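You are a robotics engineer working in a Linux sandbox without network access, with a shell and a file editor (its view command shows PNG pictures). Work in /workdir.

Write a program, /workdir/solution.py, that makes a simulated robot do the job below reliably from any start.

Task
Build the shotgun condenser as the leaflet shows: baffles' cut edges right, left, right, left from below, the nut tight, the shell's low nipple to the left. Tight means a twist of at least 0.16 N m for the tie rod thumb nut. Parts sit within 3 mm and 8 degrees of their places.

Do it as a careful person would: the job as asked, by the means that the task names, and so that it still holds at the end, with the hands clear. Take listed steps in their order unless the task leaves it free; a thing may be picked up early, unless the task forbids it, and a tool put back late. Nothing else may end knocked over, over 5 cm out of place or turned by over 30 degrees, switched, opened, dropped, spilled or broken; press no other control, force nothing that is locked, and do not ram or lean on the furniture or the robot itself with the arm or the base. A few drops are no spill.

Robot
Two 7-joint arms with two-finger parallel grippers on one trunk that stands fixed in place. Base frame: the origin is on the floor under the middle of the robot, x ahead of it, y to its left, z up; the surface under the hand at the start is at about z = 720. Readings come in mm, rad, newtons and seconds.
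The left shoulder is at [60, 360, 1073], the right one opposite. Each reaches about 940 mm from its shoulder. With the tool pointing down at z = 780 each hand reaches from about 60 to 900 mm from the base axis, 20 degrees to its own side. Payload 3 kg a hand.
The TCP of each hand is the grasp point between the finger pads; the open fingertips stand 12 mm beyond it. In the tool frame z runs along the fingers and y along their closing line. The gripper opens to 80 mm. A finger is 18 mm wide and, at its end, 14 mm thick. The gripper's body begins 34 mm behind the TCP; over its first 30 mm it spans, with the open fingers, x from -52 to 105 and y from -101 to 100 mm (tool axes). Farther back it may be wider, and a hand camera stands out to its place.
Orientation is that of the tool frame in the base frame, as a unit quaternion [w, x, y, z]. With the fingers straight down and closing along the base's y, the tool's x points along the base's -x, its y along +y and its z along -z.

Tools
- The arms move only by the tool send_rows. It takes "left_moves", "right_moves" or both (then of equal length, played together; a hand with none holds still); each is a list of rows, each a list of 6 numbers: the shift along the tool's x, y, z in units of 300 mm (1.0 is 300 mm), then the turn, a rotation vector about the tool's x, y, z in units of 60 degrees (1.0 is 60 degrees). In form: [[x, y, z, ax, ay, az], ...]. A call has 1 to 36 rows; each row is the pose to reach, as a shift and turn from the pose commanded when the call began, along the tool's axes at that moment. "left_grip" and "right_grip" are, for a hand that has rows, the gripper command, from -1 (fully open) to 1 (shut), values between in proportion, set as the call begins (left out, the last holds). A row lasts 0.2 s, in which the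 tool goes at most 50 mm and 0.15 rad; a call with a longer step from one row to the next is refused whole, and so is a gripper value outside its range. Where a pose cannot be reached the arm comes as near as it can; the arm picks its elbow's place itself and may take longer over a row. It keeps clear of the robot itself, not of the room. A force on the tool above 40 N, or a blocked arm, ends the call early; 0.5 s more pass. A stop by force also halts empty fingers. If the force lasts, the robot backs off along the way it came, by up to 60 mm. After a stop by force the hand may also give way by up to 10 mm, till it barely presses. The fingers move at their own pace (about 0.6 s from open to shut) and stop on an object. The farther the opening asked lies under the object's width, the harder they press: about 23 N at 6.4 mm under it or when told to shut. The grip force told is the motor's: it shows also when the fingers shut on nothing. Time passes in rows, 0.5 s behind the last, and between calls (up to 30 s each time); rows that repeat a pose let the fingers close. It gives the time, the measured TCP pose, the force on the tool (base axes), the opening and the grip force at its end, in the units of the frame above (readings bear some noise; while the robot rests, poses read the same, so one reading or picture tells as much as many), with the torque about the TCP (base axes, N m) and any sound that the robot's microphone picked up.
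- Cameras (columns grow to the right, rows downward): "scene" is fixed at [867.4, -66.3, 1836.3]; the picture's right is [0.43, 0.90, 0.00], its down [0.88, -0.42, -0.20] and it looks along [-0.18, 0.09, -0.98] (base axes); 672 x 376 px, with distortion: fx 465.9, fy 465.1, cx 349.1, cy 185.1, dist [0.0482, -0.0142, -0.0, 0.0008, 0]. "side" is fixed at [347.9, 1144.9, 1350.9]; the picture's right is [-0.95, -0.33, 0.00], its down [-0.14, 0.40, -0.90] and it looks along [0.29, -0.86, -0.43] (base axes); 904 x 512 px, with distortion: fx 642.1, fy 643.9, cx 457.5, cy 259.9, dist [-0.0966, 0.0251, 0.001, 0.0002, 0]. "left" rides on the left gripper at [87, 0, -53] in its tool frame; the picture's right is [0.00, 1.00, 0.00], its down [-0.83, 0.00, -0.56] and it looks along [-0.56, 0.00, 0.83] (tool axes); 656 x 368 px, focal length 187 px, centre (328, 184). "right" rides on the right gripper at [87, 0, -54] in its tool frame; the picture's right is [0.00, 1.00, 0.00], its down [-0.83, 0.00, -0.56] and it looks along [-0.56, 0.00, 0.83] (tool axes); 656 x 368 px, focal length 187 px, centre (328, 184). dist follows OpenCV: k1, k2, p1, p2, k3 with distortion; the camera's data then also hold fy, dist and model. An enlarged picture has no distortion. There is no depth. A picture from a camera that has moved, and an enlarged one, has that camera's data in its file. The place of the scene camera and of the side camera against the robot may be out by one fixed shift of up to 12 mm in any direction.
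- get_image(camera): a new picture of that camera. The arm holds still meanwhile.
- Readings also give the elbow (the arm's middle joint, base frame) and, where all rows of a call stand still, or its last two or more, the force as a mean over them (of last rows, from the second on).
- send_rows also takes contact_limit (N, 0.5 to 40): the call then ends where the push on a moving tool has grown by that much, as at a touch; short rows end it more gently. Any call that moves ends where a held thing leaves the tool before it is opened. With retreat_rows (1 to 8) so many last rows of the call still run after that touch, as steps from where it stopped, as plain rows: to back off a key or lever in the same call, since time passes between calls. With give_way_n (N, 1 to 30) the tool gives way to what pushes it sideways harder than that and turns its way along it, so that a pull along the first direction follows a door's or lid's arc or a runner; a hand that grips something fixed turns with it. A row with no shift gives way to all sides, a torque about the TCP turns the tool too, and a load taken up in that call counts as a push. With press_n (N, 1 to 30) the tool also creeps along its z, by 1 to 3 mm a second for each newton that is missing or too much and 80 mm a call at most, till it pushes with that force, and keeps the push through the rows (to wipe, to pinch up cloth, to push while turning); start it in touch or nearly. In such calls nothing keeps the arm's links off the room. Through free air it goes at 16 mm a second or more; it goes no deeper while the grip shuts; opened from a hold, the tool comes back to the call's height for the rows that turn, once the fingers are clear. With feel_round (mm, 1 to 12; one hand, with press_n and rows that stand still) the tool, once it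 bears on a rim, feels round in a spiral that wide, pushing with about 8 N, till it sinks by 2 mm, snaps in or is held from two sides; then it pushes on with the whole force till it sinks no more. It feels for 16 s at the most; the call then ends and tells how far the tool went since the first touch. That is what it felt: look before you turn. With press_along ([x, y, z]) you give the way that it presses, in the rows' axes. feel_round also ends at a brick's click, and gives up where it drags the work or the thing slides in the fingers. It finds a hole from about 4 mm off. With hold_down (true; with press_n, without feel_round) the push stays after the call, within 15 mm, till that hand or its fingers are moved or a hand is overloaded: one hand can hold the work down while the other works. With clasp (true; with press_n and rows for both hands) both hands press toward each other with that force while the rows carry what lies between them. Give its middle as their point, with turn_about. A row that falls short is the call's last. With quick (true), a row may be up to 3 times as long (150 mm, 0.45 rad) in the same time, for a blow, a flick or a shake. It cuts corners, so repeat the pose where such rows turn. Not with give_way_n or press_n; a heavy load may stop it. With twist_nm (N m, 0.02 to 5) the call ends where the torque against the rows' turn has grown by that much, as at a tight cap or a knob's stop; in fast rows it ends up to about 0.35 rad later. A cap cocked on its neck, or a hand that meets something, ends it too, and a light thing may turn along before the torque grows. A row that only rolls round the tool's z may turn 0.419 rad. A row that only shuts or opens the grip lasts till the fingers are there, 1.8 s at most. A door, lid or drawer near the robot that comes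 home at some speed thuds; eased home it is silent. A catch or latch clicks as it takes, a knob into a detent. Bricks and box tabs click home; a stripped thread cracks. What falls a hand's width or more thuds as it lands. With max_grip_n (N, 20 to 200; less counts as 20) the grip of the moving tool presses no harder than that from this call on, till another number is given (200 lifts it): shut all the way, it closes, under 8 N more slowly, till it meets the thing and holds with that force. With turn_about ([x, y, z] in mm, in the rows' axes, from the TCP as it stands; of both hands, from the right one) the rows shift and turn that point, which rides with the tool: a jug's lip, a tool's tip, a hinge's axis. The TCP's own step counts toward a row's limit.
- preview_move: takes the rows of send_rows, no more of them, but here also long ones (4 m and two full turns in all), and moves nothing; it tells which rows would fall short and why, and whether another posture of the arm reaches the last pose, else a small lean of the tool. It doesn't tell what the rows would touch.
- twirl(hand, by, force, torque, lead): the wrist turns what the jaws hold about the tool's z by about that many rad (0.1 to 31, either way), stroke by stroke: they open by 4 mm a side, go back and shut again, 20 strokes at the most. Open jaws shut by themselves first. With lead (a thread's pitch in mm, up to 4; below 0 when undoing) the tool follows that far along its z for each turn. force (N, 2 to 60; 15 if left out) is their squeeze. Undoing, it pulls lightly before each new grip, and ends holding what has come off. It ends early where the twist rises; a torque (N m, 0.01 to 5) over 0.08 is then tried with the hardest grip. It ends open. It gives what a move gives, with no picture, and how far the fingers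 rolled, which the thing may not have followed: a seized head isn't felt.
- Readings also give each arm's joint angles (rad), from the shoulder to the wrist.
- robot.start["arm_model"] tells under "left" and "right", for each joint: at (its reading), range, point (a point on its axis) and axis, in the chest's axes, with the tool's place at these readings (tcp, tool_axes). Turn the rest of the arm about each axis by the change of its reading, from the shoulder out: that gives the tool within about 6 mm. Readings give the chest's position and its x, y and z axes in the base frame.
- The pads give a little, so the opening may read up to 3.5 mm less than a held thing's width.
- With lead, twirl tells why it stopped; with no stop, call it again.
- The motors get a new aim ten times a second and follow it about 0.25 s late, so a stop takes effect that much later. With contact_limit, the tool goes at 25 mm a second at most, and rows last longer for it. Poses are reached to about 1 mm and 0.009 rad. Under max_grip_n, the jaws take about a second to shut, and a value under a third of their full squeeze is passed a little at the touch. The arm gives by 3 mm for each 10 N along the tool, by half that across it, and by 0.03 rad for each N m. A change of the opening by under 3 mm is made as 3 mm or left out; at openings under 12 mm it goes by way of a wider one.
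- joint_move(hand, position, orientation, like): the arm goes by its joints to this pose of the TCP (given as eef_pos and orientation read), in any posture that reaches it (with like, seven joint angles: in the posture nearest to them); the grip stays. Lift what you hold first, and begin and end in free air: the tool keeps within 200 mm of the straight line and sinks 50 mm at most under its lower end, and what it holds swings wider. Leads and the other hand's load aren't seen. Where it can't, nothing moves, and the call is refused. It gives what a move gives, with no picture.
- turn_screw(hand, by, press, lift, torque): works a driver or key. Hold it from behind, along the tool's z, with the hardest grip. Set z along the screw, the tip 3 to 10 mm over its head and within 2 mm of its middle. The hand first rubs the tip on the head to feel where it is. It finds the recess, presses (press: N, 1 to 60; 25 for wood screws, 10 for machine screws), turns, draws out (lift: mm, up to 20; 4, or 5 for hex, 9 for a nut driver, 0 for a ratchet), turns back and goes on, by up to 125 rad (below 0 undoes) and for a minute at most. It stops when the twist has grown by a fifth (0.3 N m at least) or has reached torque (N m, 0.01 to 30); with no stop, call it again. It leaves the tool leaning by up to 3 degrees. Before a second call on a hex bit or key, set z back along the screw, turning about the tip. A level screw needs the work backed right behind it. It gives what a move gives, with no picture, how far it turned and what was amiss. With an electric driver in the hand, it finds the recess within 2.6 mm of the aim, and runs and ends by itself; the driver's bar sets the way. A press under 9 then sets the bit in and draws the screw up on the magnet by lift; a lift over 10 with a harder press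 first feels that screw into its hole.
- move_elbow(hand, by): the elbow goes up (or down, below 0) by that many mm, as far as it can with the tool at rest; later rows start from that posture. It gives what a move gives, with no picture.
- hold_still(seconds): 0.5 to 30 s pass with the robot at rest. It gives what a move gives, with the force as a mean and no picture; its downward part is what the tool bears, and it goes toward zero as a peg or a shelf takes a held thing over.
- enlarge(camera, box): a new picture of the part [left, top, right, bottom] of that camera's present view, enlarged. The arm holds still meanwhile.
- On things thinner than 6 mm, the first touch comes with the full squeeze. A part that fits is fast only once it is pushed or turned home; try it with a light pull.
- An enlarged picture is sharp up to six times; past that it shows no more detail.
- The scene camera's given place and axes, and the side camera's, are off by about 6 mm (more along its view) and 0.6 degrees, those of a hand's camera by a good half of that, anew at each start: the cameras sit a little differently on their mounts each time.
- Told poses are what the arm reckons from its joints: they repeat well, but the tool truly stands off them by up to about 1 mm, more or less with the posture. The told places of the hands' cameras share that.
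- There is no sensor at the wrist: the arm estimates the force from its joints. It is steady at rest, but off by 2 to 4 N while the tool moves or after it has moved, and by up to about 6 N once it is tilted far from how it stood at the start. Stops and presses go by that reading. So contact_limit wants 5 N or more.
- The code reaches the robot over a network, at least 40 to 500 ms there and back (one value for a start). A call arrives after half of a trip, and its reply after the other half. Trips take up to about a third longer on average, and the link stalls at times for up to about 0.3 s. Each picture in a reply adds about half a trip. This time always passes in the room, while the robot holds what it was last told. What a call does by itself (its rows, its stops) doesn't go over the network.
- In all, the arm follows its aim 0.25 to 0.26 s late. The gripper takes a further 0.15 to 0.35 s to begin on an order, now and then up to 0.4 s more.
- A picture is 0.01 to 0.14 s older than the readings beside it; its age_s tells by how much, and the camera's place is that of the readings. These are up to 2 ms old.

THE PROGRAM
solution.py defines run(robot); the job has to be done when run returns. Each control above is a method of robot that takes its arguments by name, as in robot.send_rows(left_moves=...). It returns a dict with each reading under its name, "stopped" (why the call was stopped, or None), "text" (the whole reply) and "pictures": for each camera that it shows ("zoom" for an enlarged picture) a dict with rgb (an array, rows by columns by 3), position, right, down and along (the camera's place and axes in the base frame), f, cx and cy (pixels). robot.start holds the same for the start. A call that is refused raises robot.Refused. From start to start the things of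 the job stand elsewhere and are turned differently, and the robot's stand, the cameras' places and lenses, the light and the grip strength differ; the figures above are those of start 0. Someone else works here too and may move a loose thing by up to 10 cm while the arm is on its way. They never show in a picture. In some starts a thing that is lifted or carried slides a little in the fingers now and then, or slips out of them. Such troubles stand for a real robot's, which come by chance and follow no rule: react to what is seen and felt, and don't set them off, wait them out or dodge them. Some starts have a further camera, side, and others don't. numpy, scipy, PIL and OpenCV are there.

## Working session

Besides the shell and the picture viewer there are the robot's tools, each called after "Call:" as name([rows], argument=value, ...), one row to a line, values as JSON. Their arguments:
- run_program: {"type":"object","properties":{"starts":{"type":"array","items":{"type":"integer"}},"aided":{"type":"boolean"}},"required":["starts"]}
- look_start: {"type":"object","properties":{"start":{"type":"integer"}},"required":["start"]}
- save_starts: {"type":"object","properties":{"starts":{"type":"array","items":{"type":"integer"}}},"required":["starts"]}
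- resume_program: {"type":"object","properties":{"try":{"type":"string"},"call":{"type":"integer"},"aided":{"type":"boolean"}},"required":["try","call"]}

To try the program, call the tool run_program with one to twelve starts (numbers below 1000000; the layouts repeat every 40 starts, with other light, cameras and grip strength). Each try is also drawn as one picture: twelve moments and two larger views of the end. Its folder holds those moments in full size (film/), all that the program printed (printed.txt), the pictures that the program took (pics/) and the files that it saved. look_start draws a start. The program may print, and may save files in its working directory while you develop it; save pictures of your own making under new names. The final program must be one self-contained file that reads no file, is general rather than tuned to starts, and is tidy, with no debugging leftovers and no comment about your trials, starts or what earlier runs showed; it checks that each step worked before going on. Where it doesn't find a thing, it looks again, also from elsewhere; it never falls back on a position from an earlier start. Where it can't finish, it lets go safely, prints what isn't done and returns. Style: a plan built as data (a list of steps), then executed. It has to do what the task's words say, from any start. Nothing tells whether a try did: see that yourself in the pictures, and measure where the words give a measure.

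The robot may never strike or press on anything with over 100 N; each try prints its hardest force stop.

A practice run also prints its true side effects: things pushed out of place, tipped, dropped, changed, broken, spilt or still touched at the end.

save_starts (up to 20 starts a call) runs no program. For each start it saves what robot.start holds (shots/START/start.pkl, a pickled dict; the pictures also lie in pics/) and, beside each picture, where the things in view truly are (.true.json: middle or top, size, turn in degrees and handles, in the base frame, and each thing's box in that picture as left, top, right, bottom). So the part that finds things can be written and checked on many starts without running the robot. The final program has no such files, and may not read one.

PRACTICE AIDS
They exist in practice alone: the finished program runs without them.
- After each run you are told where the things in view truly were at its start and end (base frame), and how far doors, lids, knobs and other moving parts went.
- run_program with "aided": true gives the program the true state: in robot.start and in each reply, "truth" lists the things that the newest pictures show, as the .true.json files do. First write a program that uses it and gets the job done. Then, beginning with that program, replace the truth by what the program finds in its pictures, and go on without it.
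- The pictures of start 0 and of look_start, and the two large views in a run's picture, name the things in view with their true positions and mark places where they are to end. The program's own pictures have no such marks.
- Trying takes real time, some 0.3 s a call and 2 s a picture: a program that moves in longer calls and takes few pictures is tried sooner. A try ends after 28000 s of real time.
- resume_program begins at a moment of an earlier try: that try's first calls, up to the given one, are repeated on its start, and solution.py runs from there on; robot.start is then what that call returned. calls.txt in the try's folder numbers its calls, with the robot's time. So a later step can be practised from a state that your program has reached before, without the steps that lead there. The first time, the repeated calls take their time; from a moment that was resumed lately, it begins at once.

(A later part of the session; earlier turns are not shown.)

```bash
cd /workdir && cat src/70_work.py
```

```text
# ---------------------------------------------------------------- taking parts and putting them on

LOOK_HEIGHT, HOVER, OVERTRAVEL, TOUCH, PUSH = 45.0, 7.0, 2.5, 8.0, 12.0
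SEAT_TOLERANCE = (2.2, 5.0)
COLLAR = Shape.circle(42, 20, 12)[0]
FREE_PLACES = [(-125, y) for y in (-120, 120, 0, -230, 230)] + [(30, -140), (45, 135)]
UPRIGHT_STANDS, LYING_STANDS = ([Stand(shift(*place), lying) for place in FREE_PLACES] for lying in (False, True))


def destinations(seat):
    """Where a part may be put, the best first."""
    return ([[seat]] if seat else []) + [UPRIGHT_STANDS, LYING_STANDS]


class Work(Bench):
    """The handling of single parts."""

    def choose(self, parts, seat, side):
        """The handiest of the parts and the way to carry it: to its seat, or else to where it can be taken better."""
        for targets in destinations(seat) + [[]]:
            least, best = np.inf, None
            for hand, extra in ((self.hands[side], 0), (self.hands[OTHER_SIDE[side]], 45)):
                chooser = Chooser(hand, parts[0], targets, self.room(), self.top)
                for part in parts:
                    if targets is LYING_STANDS and part.tilt < 45:
                        continue
                    others = with_parts(Shape(), [other for other in self.loose if other is not part])
                    bonus = 15 * (others.solids.distance(part.cloud) < 25)
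                    way = chooser.carry if targets else chooser.grab
                    cost, carry = way(part, self.room(part).joined(self.snags), least - extra + bonus)
                    if carry:
                        least, best = cost + extra - bonus, (part, replace(carry, seat=seat))
            if best:
                note_choice(least, *best)  #dev
                return best
        return parts[0], None

    def dislodge(self, part):
        """Looks again at a part that offers no hold; if it lies as it was thought to, pushes it into the open."""
        self.use("left" if part.middle[1] > 0 else "right")
        before, snags, self.snags = part.middle, self.snags, Shape()
        if not self.examine(part):
            self.forget(part)
            raise Mishap(f"the {part.kind.name} is no longer where it was")
        if snags.solids.members or np.linalg.norm(part.middle - before) > 4:
            return
        choosers = [Chooser(hand, part, [], Shape(), self.top) for hand in self.hands.values()]
        push = min((chooser.shove(part, self.room(part)) for chooser in choosers), key=lambda option: option[0])[1]
        if push is None:
            self.forget(part)
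            raise Mishap(f"no hold on the {part.kind.name} is to be had")
        hand, first, way = push
        self.use(hand.side)
        note("SHOVE", show(part.pose), tool_angles(first), first[:3, 3], way)  #dev
        self.travel(raised(first, LOOK_HEIGHT), 0)
        if hand.move(raised(first, 8), first, feel=TOUCH):
            raise Mishap("the fingers met something on their way down")
        self.loose.remove(part)
        hand.move(shift(*way + SHOVE_GAP * unit(way)) @ first, feel=PUSH)
        self.lost_at[part.kind] = part.middle + (hand.pose - first)[:3, 3]
        hand.move(shift(*-5 * unit(way)) @ hand.pose)
        self.rise()

    def take(self, parts, seat, side):
        """Picks up one of the parts after a last look at it, or first what lies on them."""
        free = [part for part in parts if not any(part.bears(other) for other in self.loose)]
        if not free:
            note("UNCOVER")  #dev
            return self.take([next(other for other in self.loose if parts[0].bears(other))], None, side)
        on_rod = [part for part in free if np.hypot(*part.middle[:2]) < 20]
        part, carry = self.choose(on_rod or free, seat, side)
        for looks in range(4):
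            if carry is None:
                return self.dislodge(part)
            self.use(carry.hand.side)
            self.travel(raised(carry.pick, LOOK_HEIGHT), carry.opening)
            before = part.pose
            if not on_rod and not self.confirm(part):
                self.forget(part)
                raise Mishap(f"the {part.kind.name} is no longer where it was")
            if np.less(apart(before, part.pose), (2 + looks, 3 + 2 * looks)).all():
                carry.part.pose = part.pose @ inverse(before) @ carry.part.pose
                return self.close_on(part, carry)
            part, carry = self.choose([part], seat, side)
            if carry and carry.hand is self.hand and self.is_close(raised(carry.pick, LOOK_HEIGHT)):
                return self.close_on(part, carry)
        raise Mishap(f"the pictures of the {part.kind.name} do not agree")

    def close_on(self, part, carry):
        """Goes down around the part and shuts the fingers; for a thin part, the tips feel for the ground."""
        hand, pick = self.hand, carry.pick
        thin = part.kind is BAFFLE and GROUND.solids.distance(apply(pick, finger_shape(round(carry.opening)).cloud)) < 2
        heights = (LOOK_HEIGHT - 5, 4, 3, 2, 1, 0, -1, -2, -3, -4) if thin else (LOOK_HEIGHT - 5, 4, 0)
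        touched = hand.move(*[raised(pick, h) for h in heights], opening=carry.opening, feel=TOUCH)
        if thin and touched: note("floor", (hand.pose - pick)[2, 3], hand.reply[hand.side + "_force"])  #dev
        if touched and (hand.pose - pick)[2, 3] > (1.8 if thin else 3):
            self.snags = self.snags.joined(snag_shape(carry.opening), hand.pose)
            raise Mishap("the fingers met something on their way down")
        hand.grip(0)
        note("gap", hand.gap, hand.reply[hand.side + "_finger_force"])  #dev
        if hand.gap < 1.5:
            hand.grip(carry.opening)
            self.forget(part)
            raise Mishap("the fingers closed on nothing")
        if not -3.6 < hand.gap - part.kind.width < 1.5:
            carry.drop = None
        self.loose.remove(part)
        self.carry, self.snags = carry, Shape()

    def observe(self):
        """Sees the held part, and over a seat the base with it; corrects the hold and gives the base's pose."""
        carry, target = self.carry, self.carry.drop.target
        for margin in (5, 40):
            points = around(self.held.cloud, margin)
            view = self.look(np.concatenate([points, COLLAR]) if target.final else points, tiles=3)
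            score, seen = in_fingers(view, self.held, self.hand.pose)
            LOG[-1]["extra"].update(held=(seen.kind.name, seen.pose), prior=self.held.pose)  #dev
            if score > 0.42:
                break
        else:
            raise Mishap("the part is not to be seen in the fingers")
        carry.hold = inverse(seen.pose) @ self.hand.pose
        if not target.final:
            return np.eye(4)
        base = self.base_pose(view, seen)
        if target.over_tubes and seen.pose[2, 3] > TUBE_TOP_Z + 5:
            view.blockers = seen.kind.shape.solids.at(seen.pose) + self.hand.fingers
            score, angle = bundle_twist(view, base)
            note("twist", score, angle)  #dev
            if score > 0.35:
                carry.twist = angle if abs(angle) > 2.5 else 0.0
        return base

    def base_pose(self, view, part):
        """Where the base stands against the hand in this posture."""
        blockers = view.blockers
        view.blockers = with_parts(Shape(), self.loose + self.built + [part]).solids + self.hand.fingers
        pose = refine([view], BASE, np.eye(4), (0.7, 0.7, 0.5, 0.07, 0.07, 0.15), shift(z=PLUG_Z), 2.0)
        note("base", quality([view], BASE, pose), (apply(pose, 140 * Z) - 140 * Z), rotation_of(pose))  #dev
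        LOG[-1]["extra"]["assembly"] = pose  #dev
        view.blockers = blockers
        return pose

    def replan(self):
        """Chooses anew how to let go, if the part has moved in the fingers or the arm has fallen short."""
        carry, drop = self.carry, self.carry.drop
        allowed = 3 * drop.target.play, 4 + drop.target.play
        if np.less(apart(drop.hold, carry.hold), allowed).all() and self.hand.reaches(drop.tool):
            return False
        for targets in destinations(carry.seat):
            carry.drop = Chooser(self.hand, self.held, targets, self.room(), self.top).drop(carry.hold)[1]
            if carry.drop:
                note("replan", tool_angles(carry.drop.tool), show(carry.drop.pose), carry.drop.target.final)  #dev
                return True
        raise Mishap("the part cannot be put down well as it is held")

    def align(self):
        """Brings the held part squarely over its place; gives the tool's pose for letting go."""
        carry = self.carry
        self.replan()
        self.convey(carry.drop.pose @ carry.hold)
        for _ in range(10):
            base = self.observe()
            if self.replan():
                self.convey(carry.drop.tool)
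                continue
            drop, held, play = carry.drop, self.held, carry.drop.target.play
            goal = base @ turn(Z, carry.twist * drop.target.over_tubes) @ drop.pose
            hover = raised(goal, drop.run + HOVER)
            offset = (held.pose - hover)[:3, 3]
            note("miss", offset, rotation_of(held.pose @ inverse(hover)))  #dev
            if np.hypot(*offset[:2]) < 1.5 * play and -3 < offset[2] < 10 and apart(held.pose, hover)[1] < 1.5 * play:
                return goal @ carry.hold
            self.hand.move(raised(hover @ carry.hold, max(offset[2], 6)), hover @ carry.hold, step=30)
        raise Mishap("the part does not keep still over its place")

    def still_held(self):
        """Whether a picture bears out that the part has not moved in the fingers."""
        held = self.held
        view, shape = self.look(around(held.cloud, 5), tiles=2), held.kind.body
        score = quality([view], shape, refine([view], shape, held.pose, FIRM_HOLD, self.hand.pose))
        note("still held", score)  #dev
        return score > 0.33

    def lower(self):
        """Lowers the held part onto its place, and sees that it has got there."""
        hand, carry, release = self.hand, self.carry, self.align()
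        drop, target = carry.drop, carry.drop.target
        depth = OVERTRAVEL * drop.on_touch
        heights = [*np.arange(drop.run + HOVER - 2, -depth, -2.0), -depth]
        hand.move(*[raised(release, h) for h in heights], step=5, feel=PUSH)
        note("lowered", hand.pose[2, 3] - release[2, 3], hand.reply[hand.side + "_force"])  #dev
        caught = (hand.pose - release)[2, 3] > 2.5
        if caught and target.final:
            hand.feel_in()
        if carry.twist and target.over_tubes and (hand.pose - release)[2, 3] < 2.5:
            hand.move(*[turn(Z, -carry.twist * share) @ hand.pose for share in (0.25, 0.5, 0.75, 1)])
        if not caught and (target.over_tubes or self.still_held()):
            return
        pose = inverse(self.observe()) @ self.held.pose
        offset, lean = (pose - drop.pose)[:3, 3], angle_between(pose[:3, 2], drop.pose[:3, 2])
        note("before release", offset, rotation_of(pose @ inverse(drop.pose)))  #dev
        if np.hypot(*offset[:2]) > 2.5 * target.play or offset[2] > 3 * target.play or lean > 7:
            raise Mishap("the part has not gone on")

    def let_go(self):
        """Opens the fingers and rises."""
        hand, drop, kind = self.hand, self.carry.drop, self.carry.part.kind
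        hand.grip(kind.width + RELEASE_GAP)
        self.carry = None
        if drop.target.final:
            self.released = Part(kind, drop.rest)
        else:
            self.loose.append(Part(kind, drop.rest))
        self.rise()

    def rise(self):
        self.hand.move(*[raised(self.hand.pose, h) for h in (3, 8, 16, 25)])

    def seen_on_rod(self, part, highest):
        """Where between its seat and the given height the part is seen, as (quality, pose)."""
        shape, way = part.kind.shape, highest - part.pose[2, 3]
        points = np.concatenate([around(part.cloud, 5), around(part.cloud + way * Z, 5), COLLAR])
        view = self.look(points, part, tiles=3)
        base = self.base_pose(view, part)
        poses = [base @ raised(part.pose, h) for h in np.arange(-3, way + 3)]
        best = search([view], shape, poses, np.zeros((1, 3)), 0.6, most_points=999)[0][1]
        best, spread = spun(view, Part(part.kind, best), 20).pose, (0.4, 0.4, 1.5, 1.5, 1.5, 3)
        fits = [refine([view], shape, pose, spread, reach=1.5) for pose in (base @ part.pose, best)]
        scores = [quality([view], shape, fit) * min(1.0, len(view.samples(shape, fit, 0.25)[0]) / 22) for fit in fits]
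        note("seat", *[f"{s:.2f}{show(inverse(base @ part.pose) @ f)}" for s, f in zip(scores, fits)])  #dev
        k = int(scores[1] > scores[0] + 0.15)
        LOG[-1]["extra"].update(held=(part.kind.name, fits[k]), prior=base @ part.pose)  #dev
        return scores[k], inverse(base) @ fits[k]

    def inspect(self, part, highest):
        """The best sight of a part that should be on its seat, from more sides if need be, as (quality, pose)."""
        above = self.overhead(shift(z=ROD_TIP_Z) @ tool_turn(90 * round(tool_angles(self.hand.pose)[0] / 90), 8))
        others = [turn(Z, swing) @ above for swing in (90, -90, 180, 0)]
        sights = [self.seen_on_rod(part, highest)]
        for pose in [pose for pose in others if self.hand.reaches(pose)][:2]:
            if sights[-1][0] > 0.45 and np.less(apart(sights[-1][1], part.pose), SEAT_TOLERANCE).all():
                return sights[-1]
            self.travel(pose)
            sights.append(self.seen_on_rod(part, highest))
        return max(sights, key=lambda sight: sight[0])

    def check_seat(self, seat):
        """Tells whether the part that was let go, or has slipped, has come to its seat; if not, it is loose again."""
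        part = self.released
        score, pose = self.inspect(part, max(seat.releases))
        self.released = None
        if score < (0.5 if part.kind in self.lost_at else 0.35):
            self.lost_at[part.kind] = part.middle
            raise Mishap(f"the {part.kind.name} is not on its seat")
        height = (pose - part.pose)[2, 3]
        if height < -SEAT_TOLERANCE[0] and score > 0.6:
            self.patience = 0
            raise Mishap(f"something is missing under the {part.kind.name}")
        amiss = np.greater([height, apart(pose, part.pose)[1]], SEAT_TOLERANCE).any()
        if amiss and score > 0.45 and pose[2, 3] + part.kind.grips[0] > ROD_TIP_Z - 36:
            self.loose.append(Part(part.kind, pose))
            raise Mishap(f"the {part.kind.name} does not sit right")
        if amiss: note("SEAT DOUBT")  #dev
        self.built.append(part)
        return True

    def set_aside(self):
        """Puts the held part down by feel on a free place of the mat, however it hangs in the fingers."""
        hand, room, held = self.hand, self.room(), self.held
        outline = hand_shape(round(hand.gap + 12)).joined(held.kind.shape, inverse(self.carry.hold))

        def down_at(place, swing):
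            tool = shift(*place) @ turn(Z, swing) @ shift(*-held.middle) @ hand.pose
            return resting(outline, tool)

        def merit(tool):
            reached = hand.reaches(tool) and hand.reaches(self.overhead(tool))
            return 100 * reached + min(room.clearance(outline, raised(tool, 12)), 11) - turning(hand, tool) / 10

        tool = max([down_at(place, swing) for place in FREE_PLACES for swing in range(0, 360, 45)], key=merit)
        self.travel(raised(tool, 60))
        hand.move(raised(tool, 12), *[raised(tool, h) for h in range(10, -20, -2)], feel=TOUCH)
        part = self.held
        hand.grip(hand.gap + 12)
        self.carry = None
        self.loose.append(part)
        self.rise()
        if not self.examine(part):
            self.forget(part)

    def recover(self):
        """Takes the hand up out of trouble, and notes a part that has got away."""
        hand, carry = self.hand, self.carry
        if carry:
            hand.grip(0)
            carry.mishaps += 1
            if hand.gap < 1.5:
                if carry.drop and carry.drop.target.final and np.hypot(*self.held.middle[:2]) < 25:
                    self.released = Part(carry.part.kind, carry.drop.rest)
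                self.lost_at[carry.part.kind] = self.held.middle
                self.carry = None
            elif carry.mishaps > 2 or abs(hand.gap - carry.part.kind.width) > 4:
                carry.drop = None
        tangled = hand.shortfalls > 1
        try:
            hand.move(*self.ascent(raised(self.overhead(hand.pose), 60 * tangled)))
        finally:
            if tangled:
                hand.unwind()
```

```bash
cd /workdir && cat src/80_plan.py src/dev_log.py nn.sh
```

```text
# ---------------------------------------------------------------- the plan

PATIENCE, VAIN_SEARCH = 20, 10
CONE_OVERLAP = 15.8
THREAD_PITCH, THREAD_RUN = 0.8, 5.5
TIGHT_TORQUE, NUT_TORQUE, MOST_NUT_TORQUE = 0.18, 0.25, 0.6


@dataclass(eq=False)
class Step:
    name: str
    action: str
    side: str
    kind: Kind = None
    seat: Seat = None


def build_plan():
    """The leaflet's steps, in its order."""
    plan = [Step("look over the right side", "survey", "right"), Step("look over the left side", "survey", "left")]
    for k, hole in enumerate(HOLES, 1):
        seat = Seat(shift(*hole, SEAT_Z), PLUG_Z, (SEAT_Z, SEAT_Z + 3, SEAT_Z + 6), steepest=90)
        plan.append(Step(f"tube {k}", "fit", "left", TUBE, seat))
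    height = PLUG_Z
    for k, cut in enumerate(("right", "left", "right", "left", None), 1):
        releases = (ROD_TIP_Z - 11, ROD_TIP_Z - 8, ROD_TIP_Z - 6)
        seat = Seat(shift(z=height), ROD_TIP_Z, releases, yaws=(0, 90, 180, 270))
        plan.append(Step(f"spacer {k}", "fit", "left", SPACER, seat))
        height += SPACER_HEIGHT
        if cut:
            pose = shift(z=height) @ turn(Z, 0 if cut == "left" else 180)
            seat = Seat(pose, ROD_TIP_Z, (TUBE_TOP_Z - 14, TUBE_TOP_Z - 9), over_tubes=True)
            plan.append(Step(f"baffle {k}, cut edge {cut}", "fit", "left", BAFFLE, seat))
            height += BAFFLE_THICKNESS
    plan.append(Step("tube sheet", "fit", "right", SHEET, Seat(shift(z=height), ROD_TIP_Z, (height,), over_tubes=True)))
    height += SHEET_THICKNESS
    start = height + THREAD_RUN
    plan.append(Step("thumb nut on the rod", "fit", "right", NUT, Seat(shift(z=start - 0.3), ROD_TIP_Z, (start,))))
    plan.append(Step("thumb nut tight", "tighten", "right", seat=Seat(shift(z=height), ROD_TIP_Z, (start,))))
    seat = Seat(shift(z=SEAT_Z), ROD_TIP_Z - 9, (SEAT_Z,), steepest=28)
    plan.append(Step("shell, low nipple left", "fit", "right", SHELL, seat))
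    height = SEAT_Z + SHELL_LENGTH - CONE_OVERLAP
    plan.append(Step("cone", "fit", "right", CONE, Seat(shift(z=height), ROD_TIP_Z, (height,), steepest=28)))
    return plan


class Job(Work):
    """Carries out a plan. Each action tells whether its step is done."""

    def __init__(self, robot, plan):
        super().__init__(robot)
        self.to_do, self.troubled = list(plan), False

    def needed(self, kind):
        return sum(step.kind is kind for step in self.to_do)

    def survey(self, step):
        self.use(step.side)
        kinds = {later.kind for later in self.to_do if later.kind and later.side == step.side}
        for vantage in VANTAGES:
            for kind in sorted(kinds, key=lambda kind: (-len(kind.homes), -kind.height)):
                if len(self.known(kind)) < self.needed(kind):
                    self.scan(kind, self.needed(kind), AREAS[step.side], vantage, beyond_doubt=0.75)
        return True

    def fetch(self, step):
        """Finds and takes a part for the step, or else one that may hide it."""
        kind = step.kind
        if kind in self.lost_at or not self.known(kind):
            self.find(kind, self.needed(kind), step.side)
        propped = max((part for part in self.loose if part.is_propped), key=lambda part: part.middle[2], default=None)
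        if propped and not self.known(kind):
            self.lost_at[kind] = propped.middle
            note("PROPPED")  #dev
            return self.take([propped], None, step.side)
        self.comb(kind, step.side)
        if not self.known(kind):
            self.ghosts, self.patience = [], self.patience - VAIN_SEARCH
            raise Mishap(f"no {kind.name} is to be seen")
        return self.take(self.known(kind), step.seat, step.side)

    def fit(self, step):
        if not self.carry and not self.released:
            self.fetch(step)
            inject(self, step)  #dev
        if self.carry and self.carry.drop:
            self.lower()
            self.let_go()
        elif self.carry:
            self.set_aside()
        return self.released is not None and self.check_seat(step.seat)

    def over_nut(self, side):
        """Takes a hand over the nut, as upright as its reach allows; gives the tool's turn."""
        for lean, hand in itertools.product(range(7), (self.hands[side], self.hands[OTHER_SIDE[side]])):
            attitude = tool_turn(hand.heading(np.zeros(3)), lean)
            above = self.overhead(shift(z=ROD_TIP_Z) @ attitude)
            if hand.reaches(above):
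                self.use(hand.side)
                self.travel(above, NUT.width + 12)
                return attitude
        raise Mishap("the nut is out of reach")

    def wrench(self, tool):
        """Turns the nut on with the hardest grip; tells whether it has held against the twist that counts as tight."""
        hand = self.hand
        hand.grip(0)
        held = hand.roll(12, TIGHT_TORQUE)
        hand.roll(75, MOST_NUT_TORQUE)
        hand.grip(NUT.width + 12)
        hand.move(tool)
        return held

    def tighten(self, step):
        """Runs the nut down its thread, tries its twist and sees that it bears on the tube sheet."""
        nut = self.built[-1]
        attitude, hand = self.over_nut(step.side), self.hand
        nut.pose = step.seat.pose
        view = self.look(np.concatenate([around(nut.cloud, 12), COLLAR]), nut, tiles=3)
        tool = self.base_pose(view, nut) @ raised(nut.pose, NUT.grips[0]) @ attitude @ shift(z=-7.5)
        if hand.move(raised(tool, 22), raised(tool, 4), tool, feel=TOUCH):
            raise Mishap("the fingers met something on their way down")
        for runs in range(1, 7):
            stopped = hand.twirl(NUT_TORQUE, THREAD_PITCH)
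            hand.move(tool, opening=NUT.width + 12)
            if (stopped or runs > 2) and self.wrench(tool):
                break
        else:
            raise Mishap("the nut does not get tight")
        self.rise()
        score, pose = self.inspect(nut, max(step.seat.releases))
        if score < 0.35 or (pose - nut.pose)[2, 3] > 1.2:
            raise Mishap("the nut does not bear on the tube sheet")
        return True

    def withdraw(self, step):
        """Puts down whatever is still held and takes the hand away."""
        if self.carry:
            self.set_aside()
        self.park()
        return True

    def perform(self, step):
        """Tries a step till it is done, or too often."""
        self.patience = PATIENCE
        while self.patience > 0:
            self.patience -= 1
            try:
                if self.troubled:
                    self.recover()
                    self.troubled = False
                if getattr(self, step.action)(step):
                    return True
            except (Mishap, self.robot.Refused) as mishap:
                print(f"{step.name}: {mishap}")
                note("MISHAP", mishap)  #dev
                self.troubled = True
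        return False


def run(robot):
    robot = Spy(robot)  #dev
    job = Job(robot, build_plan())
    prepare(job)  #dev
    while job.to_do:
        note("STEP", job.to_do[0].name); TAG[0] = job.to_do[0].name; save_state(job)  #dev
        if not job.perform(job.to_do[0]):
            break
        job.to_do.pop(0)
    job.perform(Step("hands clear", "withdraw", job.hand.side))
    print("Not done: " + ", ".join(step.name for step in job.to_do) if job.to_do else "Done.")
import pickle, time, re
SEEN = set()
np.set_printoptions(precision=2, suppress=True, linewidth=170)
LOG = []; NOTES = open("notes.txt", "w"); TAG = [""]; CLOCK = [0.0]; CALLS = [0]
def note(*a):
    print("%6.1f c%d p%d" % (CLOCK[0], CALLS[0], len(LOG) - 1), *[round(float(x), 2) if isinstance(x, (float, np.floating)) else '[' + ' '.join('%.2f' % y for y in x) + ']' if isinstance(x, np.ndarray) else x for x in a], file=NOTES, flush=True)
def show(p): return '[' + ' '.join('%.1f' % x for x in np.r_[p[:3, 3], rotation_of(p)]) + ']'
_look = Hand.look
def _logged(self, points, blockers, *a, **k):
    v = _look(self, points, blockers, *a, **k)
    LOG.append(dict(tag=TAG[0], side=self.side, station=self.station, mount=self.mount, pose=self.pose, gap=self.gap, blockers=v.blockers.members, extra={}, count=len(self.tiles)))
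    if len(self.tiles) > 1 and apart(told_pose(self.tiles[0]), told_pose(self.tiles[-1]))[0] > 0.45: note('TILES', self.tiles[0]['cy'] - self.tiles[1]['cy'], apart(told_pose(self.tiles[0]), told_pose(self.tiles[-1])))
    pickle.dump(LOG, open("log.pkl", "wb"))
    return v
Hand.look = _logged
class Spy:
    def __init__(s, r): s.r = r; s.start = r.start; s.Refused = r.Refused
    def __getattr__(s, n):
        f = getattr(s.r, n)
        def g(**k):
            r = f(**k); CALLS[0] += 1; CLOCK[0] = r.get("clock") or CLOCK[0]
            odd = [l for l in told(r) if re.sub(r"[-\d.]+", "", l)[:40] not in SEEN or "thud" in l]
            SEEN.update(re.sub(r"[-\d.]+", "", l)[:40] for l in odd)
            if odd: note("TOLD", n, [l[:150] for l in odd])
            if r.get("stopped"): note("STOP", n, r["stopped"][:70])
            return r
        return g

STATES = {}
T0 = time.time()
def save_state(job):
    note("wall", time.time() - T0, "cpu", time.process_time())
    STATES[CALLS[0]] = dict(step=job.to_do[0].name, side=job.hand and job.hand.side, loose=[(p.kind.name, p.pose) for p in job.loose], built=[(p.kind.name, p.pose) for p in job.built],
        hands={k: dict(station=h.station, mount=h.mount, calibrated=h.calibrated, camera_in_tool=h.camera_in_tool) for k, h in job.hands.items()})
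    pickle.dump(STATES, open("states.pkl", "wb")); pickle.dump(LOG, open("log.pkl", "wb"))

def told(r): return [l for l in r["text"].splitlines() if not l.startswith(("left", "right", "chest", "clock", "stops so far"))]
def note_choice(cost, part, c):
    d = c.drop
    note("choose", cost, c.hand.side, show(part.pose), "pick", tool_angles(c.pick).round(), "hold", c.hold[:3, 3].round(1), round(tool_angles(c.hold)[1]), "open", c.opening,
         *(("drop", tool_angles(d.tool).round(), d.pose[:3, 3].round(1), "seat" if d.target.final else "lying" if d.target.lying else "upright", round(angle_between(d.pose[:3, 2], Z))) if d else ("GRAB",)))
import random
RNG = random.Random(1); DEV = dict(inject=False, high=False, unwind=False)
def prepare(job):
    key = [round(x) for x in job.robot.start["left_eef_pos"] + job.robot.start["right_eef_pos"]] if isinstance(job.robot.start["left_eef_pos"], list) else [round(x) for x in np.r_[job.robot.start["left_eef_pos"], job.robot.start["right_eef_pos"]]]
    for name in DEV: DEV[name] = any(np.abs(np.subtract(k, key)).max() <= 1 for k in KEYS.get(name, []))
    RNG.seed(sum(key) + KEYS.get("seed", 0)); note("DEV", DEV)
    if DEV["unwind"]:
        hand = job.hands["left"]; hand.move(hand.pose @ turn(Z, -100) @ turn(Y, 30)); hand.unwind()
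DROPPED = set()
def inject(job, step):
    if not job.carry or not job.carry.drop: return
    if DEV["inject"] and step.name not in DROPPED and RNG.random() < (0.25 if step.kind in (SPACER, BAFFLE) else 0.45):
        DROPPED.add(step.name); job.hand.drop_row = RNG.randint(4, 20); return
    if not DEV["high"] or step.name in DROPPED or RNG.random() > (0.22 if step.kind in (TUBE, SPACER, BAFFLE) else 0.4): return
    DROPPED.add(step.name); hand = job.hand
    h, a, r = RNG.uniform(60, 180), RNG.uniform(0, 360), RNG.uniform(0, 30)
    start = hand.pose; end = shift(*apply(turn(Z, a), (r, 0, h))) @ start
    hand.move(*[raised(start, k) for k in (2, 5, 10, 18, 30, 55)], hand.within_reach(end))
    note("INJECT", step.name, h, job.held.middle)
    hand.grip(min(80, hand.gap + 4))
    raise Mishap("injected drop")
_move = Hand.move
def _dropping(self, *poses, step=45.0, **k):
    row, self.drop_row = getattr(self, "drop_row", None), None
    if row is None: return _move(self, *poses, step=step, **k)
    steps = self.path([self.pose, *poses], step); row = min(row, len(steps) - 2)
    _move(self, *steps[:row - 2], step=step)
    _move(self, *steps[row - 2: row + 2], step=step, opening=self.gap + 5)
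    note("INJECT row", row, "of", len(steps))
    raise Mishap("injected drop")
Hand.move = _dropping
_recover = Work.recover
def _noted(self):
    if self.carry: note("AT", self.held.middle.round(), "low", round(self.held.cloud[:, 2].min()))
    _recover(self)
Work.recover = _noted
#!/bin/bash
# nn.sh run from to
grep -v -e TILES -e ' base ' -e ' wall ' -e ' fits ' runs/$1/notes.txt | awk -v a="$2" -v b="$3" 'index($0,"STEP " a){p=1} b!="" && index($0,"STEP " b){p=0} p' | cut -c1-${4:-190}
```

```bash
cd /workdir && for s in 28 29 41 43; do echo == $s; ./nn.sh 019_start$s "thumb nut tight" "shell" 260; done; tail -5 runs/019_start28/calls.txt; grep -n twirl runs/019_start2[89]/calls.txt
```

```text
== 28
 656.6 c385 p140 STEP thumb nut tight
 663.7 c390 p141 MISHAP the controller broke the call off; the robot may have moved
 724.8 c391 p141 TOLD send_rows ['stopped in row 5 (right hand): the held thing left the tool; the commanded pose is now the measured one']
 724.8 c391 p141 STOP send_rows stopped in row 5 (right hand): the held thing left the tool; the comma
 724.8 c391 p141 MISHAP stopped in row 5 (right hand): the held thing left the tool; the commanded pose is now the measured one
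 793.2 c398 p142 TOLD twirl ['fingers rolled: 17.802', 'strokes: 7']
 793.2 c398 p142 twirl [-0.1 -0.3 153.8 135.6 118.3 0.7] 35.3 ['fingers rolled: 17.802', 'strokes: 7']
 872.2 c400 p142 TOLD twirl ['stopped: the twist at the wrist rose to the torque asked for']
 872.2 c400 p142 STOP twirl the twist at the wrist rose to the torque asked for
 872.2 c400 p142 twirl [0.4 -0.3 155.2 -175.8 37.9 1.1] 35.7 ['fingers rolled: 11.292', 'strokes: 9', 'stopped: the twist at the wrist rose to the torque asked for']
 879.4 c403 p142 TOLD send_rows ['stopped in row 2 (right hand): the torque grew by the amount asked; the commanded pose is now the measured one']
 879.4 c403 p142 STOP send_rows stopped in row 2 (right hand): the torque grew by the amount asked; th
 879.4 c403 p142 roll 0.18 1.09 22.1 32.1 [0.0, 0.34, -0.16] stopped in row 2 (right hand): the torque grew by the amount asked; the commanded pose is now the measured one
 887.2 c404 p142 roll 0.6 74.66 21.7 32.3 [-0.27, 0.32, 0.06] None
 893.3 c410 p143 seat 0.70[-0.2 -0.2 -0.1 -0.2 -0.4 -0.0] 0.70[-0.2 -0.2 -0.1 -0.2 -0.4 -0.0]
== 29
 559.4 c366 p138 STEP thumb nut tight
 627.0 c372 p139 TOLD twirl ['fingers rolled: 17.977', 'strokes: 7']
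 627.0 c372 p139 twirl [-0.2 -0.8 154.4 133.3 120.9 0.3] 34.7 ['fingers rolled: 17.977', 'strokes: 7']
 693.8 c374 p139 twirl [0.2 -0.3 152.5 -133.1 -120.3 0.8] 35.4 ['fingers rolled: 17.977', 'strokes: 7']
 722.7 c376 p139 TOLD twirl ['stopped: the twist at the wrist rose to the torque asked for']
 722.7 c376 p139 STOP twirl the twist at the wrist rose to the torque asked for
 722.7 c376 p139 twirl [0.2 -0.5 156.2 -134.5 119.3 -0.3] 35.0 ['fingers rolled: 1.71', 'strokes: 3', 'stopped: the twist at the wrist rose to the torque asked for']
 727.5 c379 p139 TOLD send_rows ['stopped in row 2 (right hand): the torque grew by the amount asked; the commanded pose is now the measured one']
 727.5 c379 p139 STOP send_rows stopped in row 2 (right hand): the torque grew by the amount asked; th
 727.5 c379 p139 roll 0.18 1.03 22.1 33.8 [0.06, 0.14, -0.15] stopped in row 2 (right hand): the torque grew by the amount asked; the commanded pose is now the measured one
 735.2 c380 p139 roll 0.6 74.32 21.8 33.9 [0.02, 0.15, 0.5] None
 741.3 c386 p140 seat 0.73[-0.3 -0.3 -0.1 0.0 -0.3 0.0] 0.73[-0.3 -0.2 -0.1 0.0 -0.3 -0.0]
== 41
 661.6 c447 p159 STEP thumb nut tight
 726.9 c453 p160 TOLD twirl ['fingers rolled: 17.977', 'strokes: 7']
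 726.9 c453 p160 twirl [-0.2 0.7 154.2 139.8 113.2 0.1] 34.7 ['fingers rolled: 17.977', 'strokes: 7']
 791.2 c455 p160 twirl [-0.0 0.6 154.8 -139.8 -112.7 -0.8] 34.7 ['fingers rolled: 17.977', 'strokes: 7']
 872.0 c457 p160 TOLD twirl ['stopped: the twist at the wrist rose to the torque asked for']
 872.0 c457 p160 STOP twirl the twist at the wrist rose to the torque asked for
 872.0 c457 p160 twirl [-0.3 -0.3 155.5 -138.5 -114.6 0.3] 35.1 ['fingers rolled: 14.137', 'strokes: 10', 'stopped: the twist at the wrist rose to the torque asked for']
 878.7 c460 p160 TOLD send_rows ['stopped in row 3 (right hand): the torque grew by the amount asked; the commanded pose is now the measured one']
 878.7 c460 p160 STOP send_rows stopped in row 3 (right hand): the torque grew by the amount asked; th
 878.7 c460 p160 roll 0.18 4.79 21.8 20.8 [0.03, -0.2, 0.0] stopped in row 3 (right hand): the torque grew by the amount asked; the commanded pose is now the measured one
 884.3 c461 p160 roll 0.6 74.84 22.2 21.6 [-0.05, -0.35, 0.16] None
 889.8 c467 p161 seat 0.69[-0.3 -0.3 -0.1 0.0 -0.5 0.0] 0.70[-0.3 -0.3 -0.1 0.0 -0.5 -0.0]
== 43
 661.9 c384 p147 STEP thumb nut tight
 668.8 c389 p148 MISHAP the controller broke the call off; the robot may have moved
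 729.0 c390 p148 SHORT [0.3 0.4 180.0 -38.4 175.8 0.0] [-1.1 -1.5 167.5 -107.6 143.5 0.3] 0 [0.3, 0.456, 0.138, 1.909, -0.079, 0.773, -0.808]
 729.0 c390 p148 MISHAP the arm fell short
 729.8 c391 p148 TOLD send_rows ['stopped in row 1 (right hand): the held thing left the tool; the commanded pose is now the measured one']
 729.8 c391 p148 STOP send_rows stopped in row 1 (right hand): the held thing left the tool; the comma
 729.8 c391 p148 MISHAP stopped in row 1 (right hand): the held thing left the tool; the commanded pose is now the measured one
 807.0 c399 p149 TOLD twirl ['fingers rolled: 19.373', 'strokes: 7']
 807.0 c399 p149 twirl [-0.6 0.7 153.3 -147.7 102.2 -0.5] 35.1 ['fingers rolled: 19.373', 'strokes: 7']
 848.3 c402 p149 TOLD twirl ['stopped: the twist at the wrist rose to the torque asked for']
 848.3 c402 p149 STOP twirl the twist at the wrist rose to the torque asked for
 848.3 c402 p149 twirl [-0.4 0.5 156.7 144.5 107.3 0.3] 34.7 ['fingers rolled: 3.735', 'strokes: 5', 'stopped: the twist at the wrist rose to the torque asked for']
 854.1 c405 p149 TOLD send_rows ['stopped in row 3 (left hand): the torque grew by the amount asked; the commanded pose is now the measured one']
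 854.1 c405 p149 STOP send_rows stopped in row 3 (left hand): the torque grew by the amount asked; the
 854.1 c405 p149 roll 0.18 7.0 21.6 38.9 [-0.07, -0.16, -0.03] stopped in row 3 (left hand): the torque grew by the amount asked; the commanded pose is now the measured one
 862.4 c406 p149 roll 0.6 74.46 21.7 38.7 [-0.04, -0.23, 0.0] None
 868.6 c412 p150 seat 0.76[0.1 -0.0 -0.3 -0.0 -0.5 -0.0] 0.76[0.1 -0.0 -0.3 -0.0 -0.5 -0.0]
449 983.1 s send_rows
450 983.4 s enlarge
451 983.9 s enlarge
452 984.4 s enlarge
453 988.7 s send_rows
runs/019_start28/calls.txt:398:398 793.2 s twirl
runs/019_start28/calls.txt:400:400 872.2 s twirl
runs/019_start29/calls.txt:372:372 627.0 s twirl
runs/019_start29/calls.txt:374:374 693.8 s twirl
runs/019_start29/calls.txt:376:376 722.7 s twirl
```

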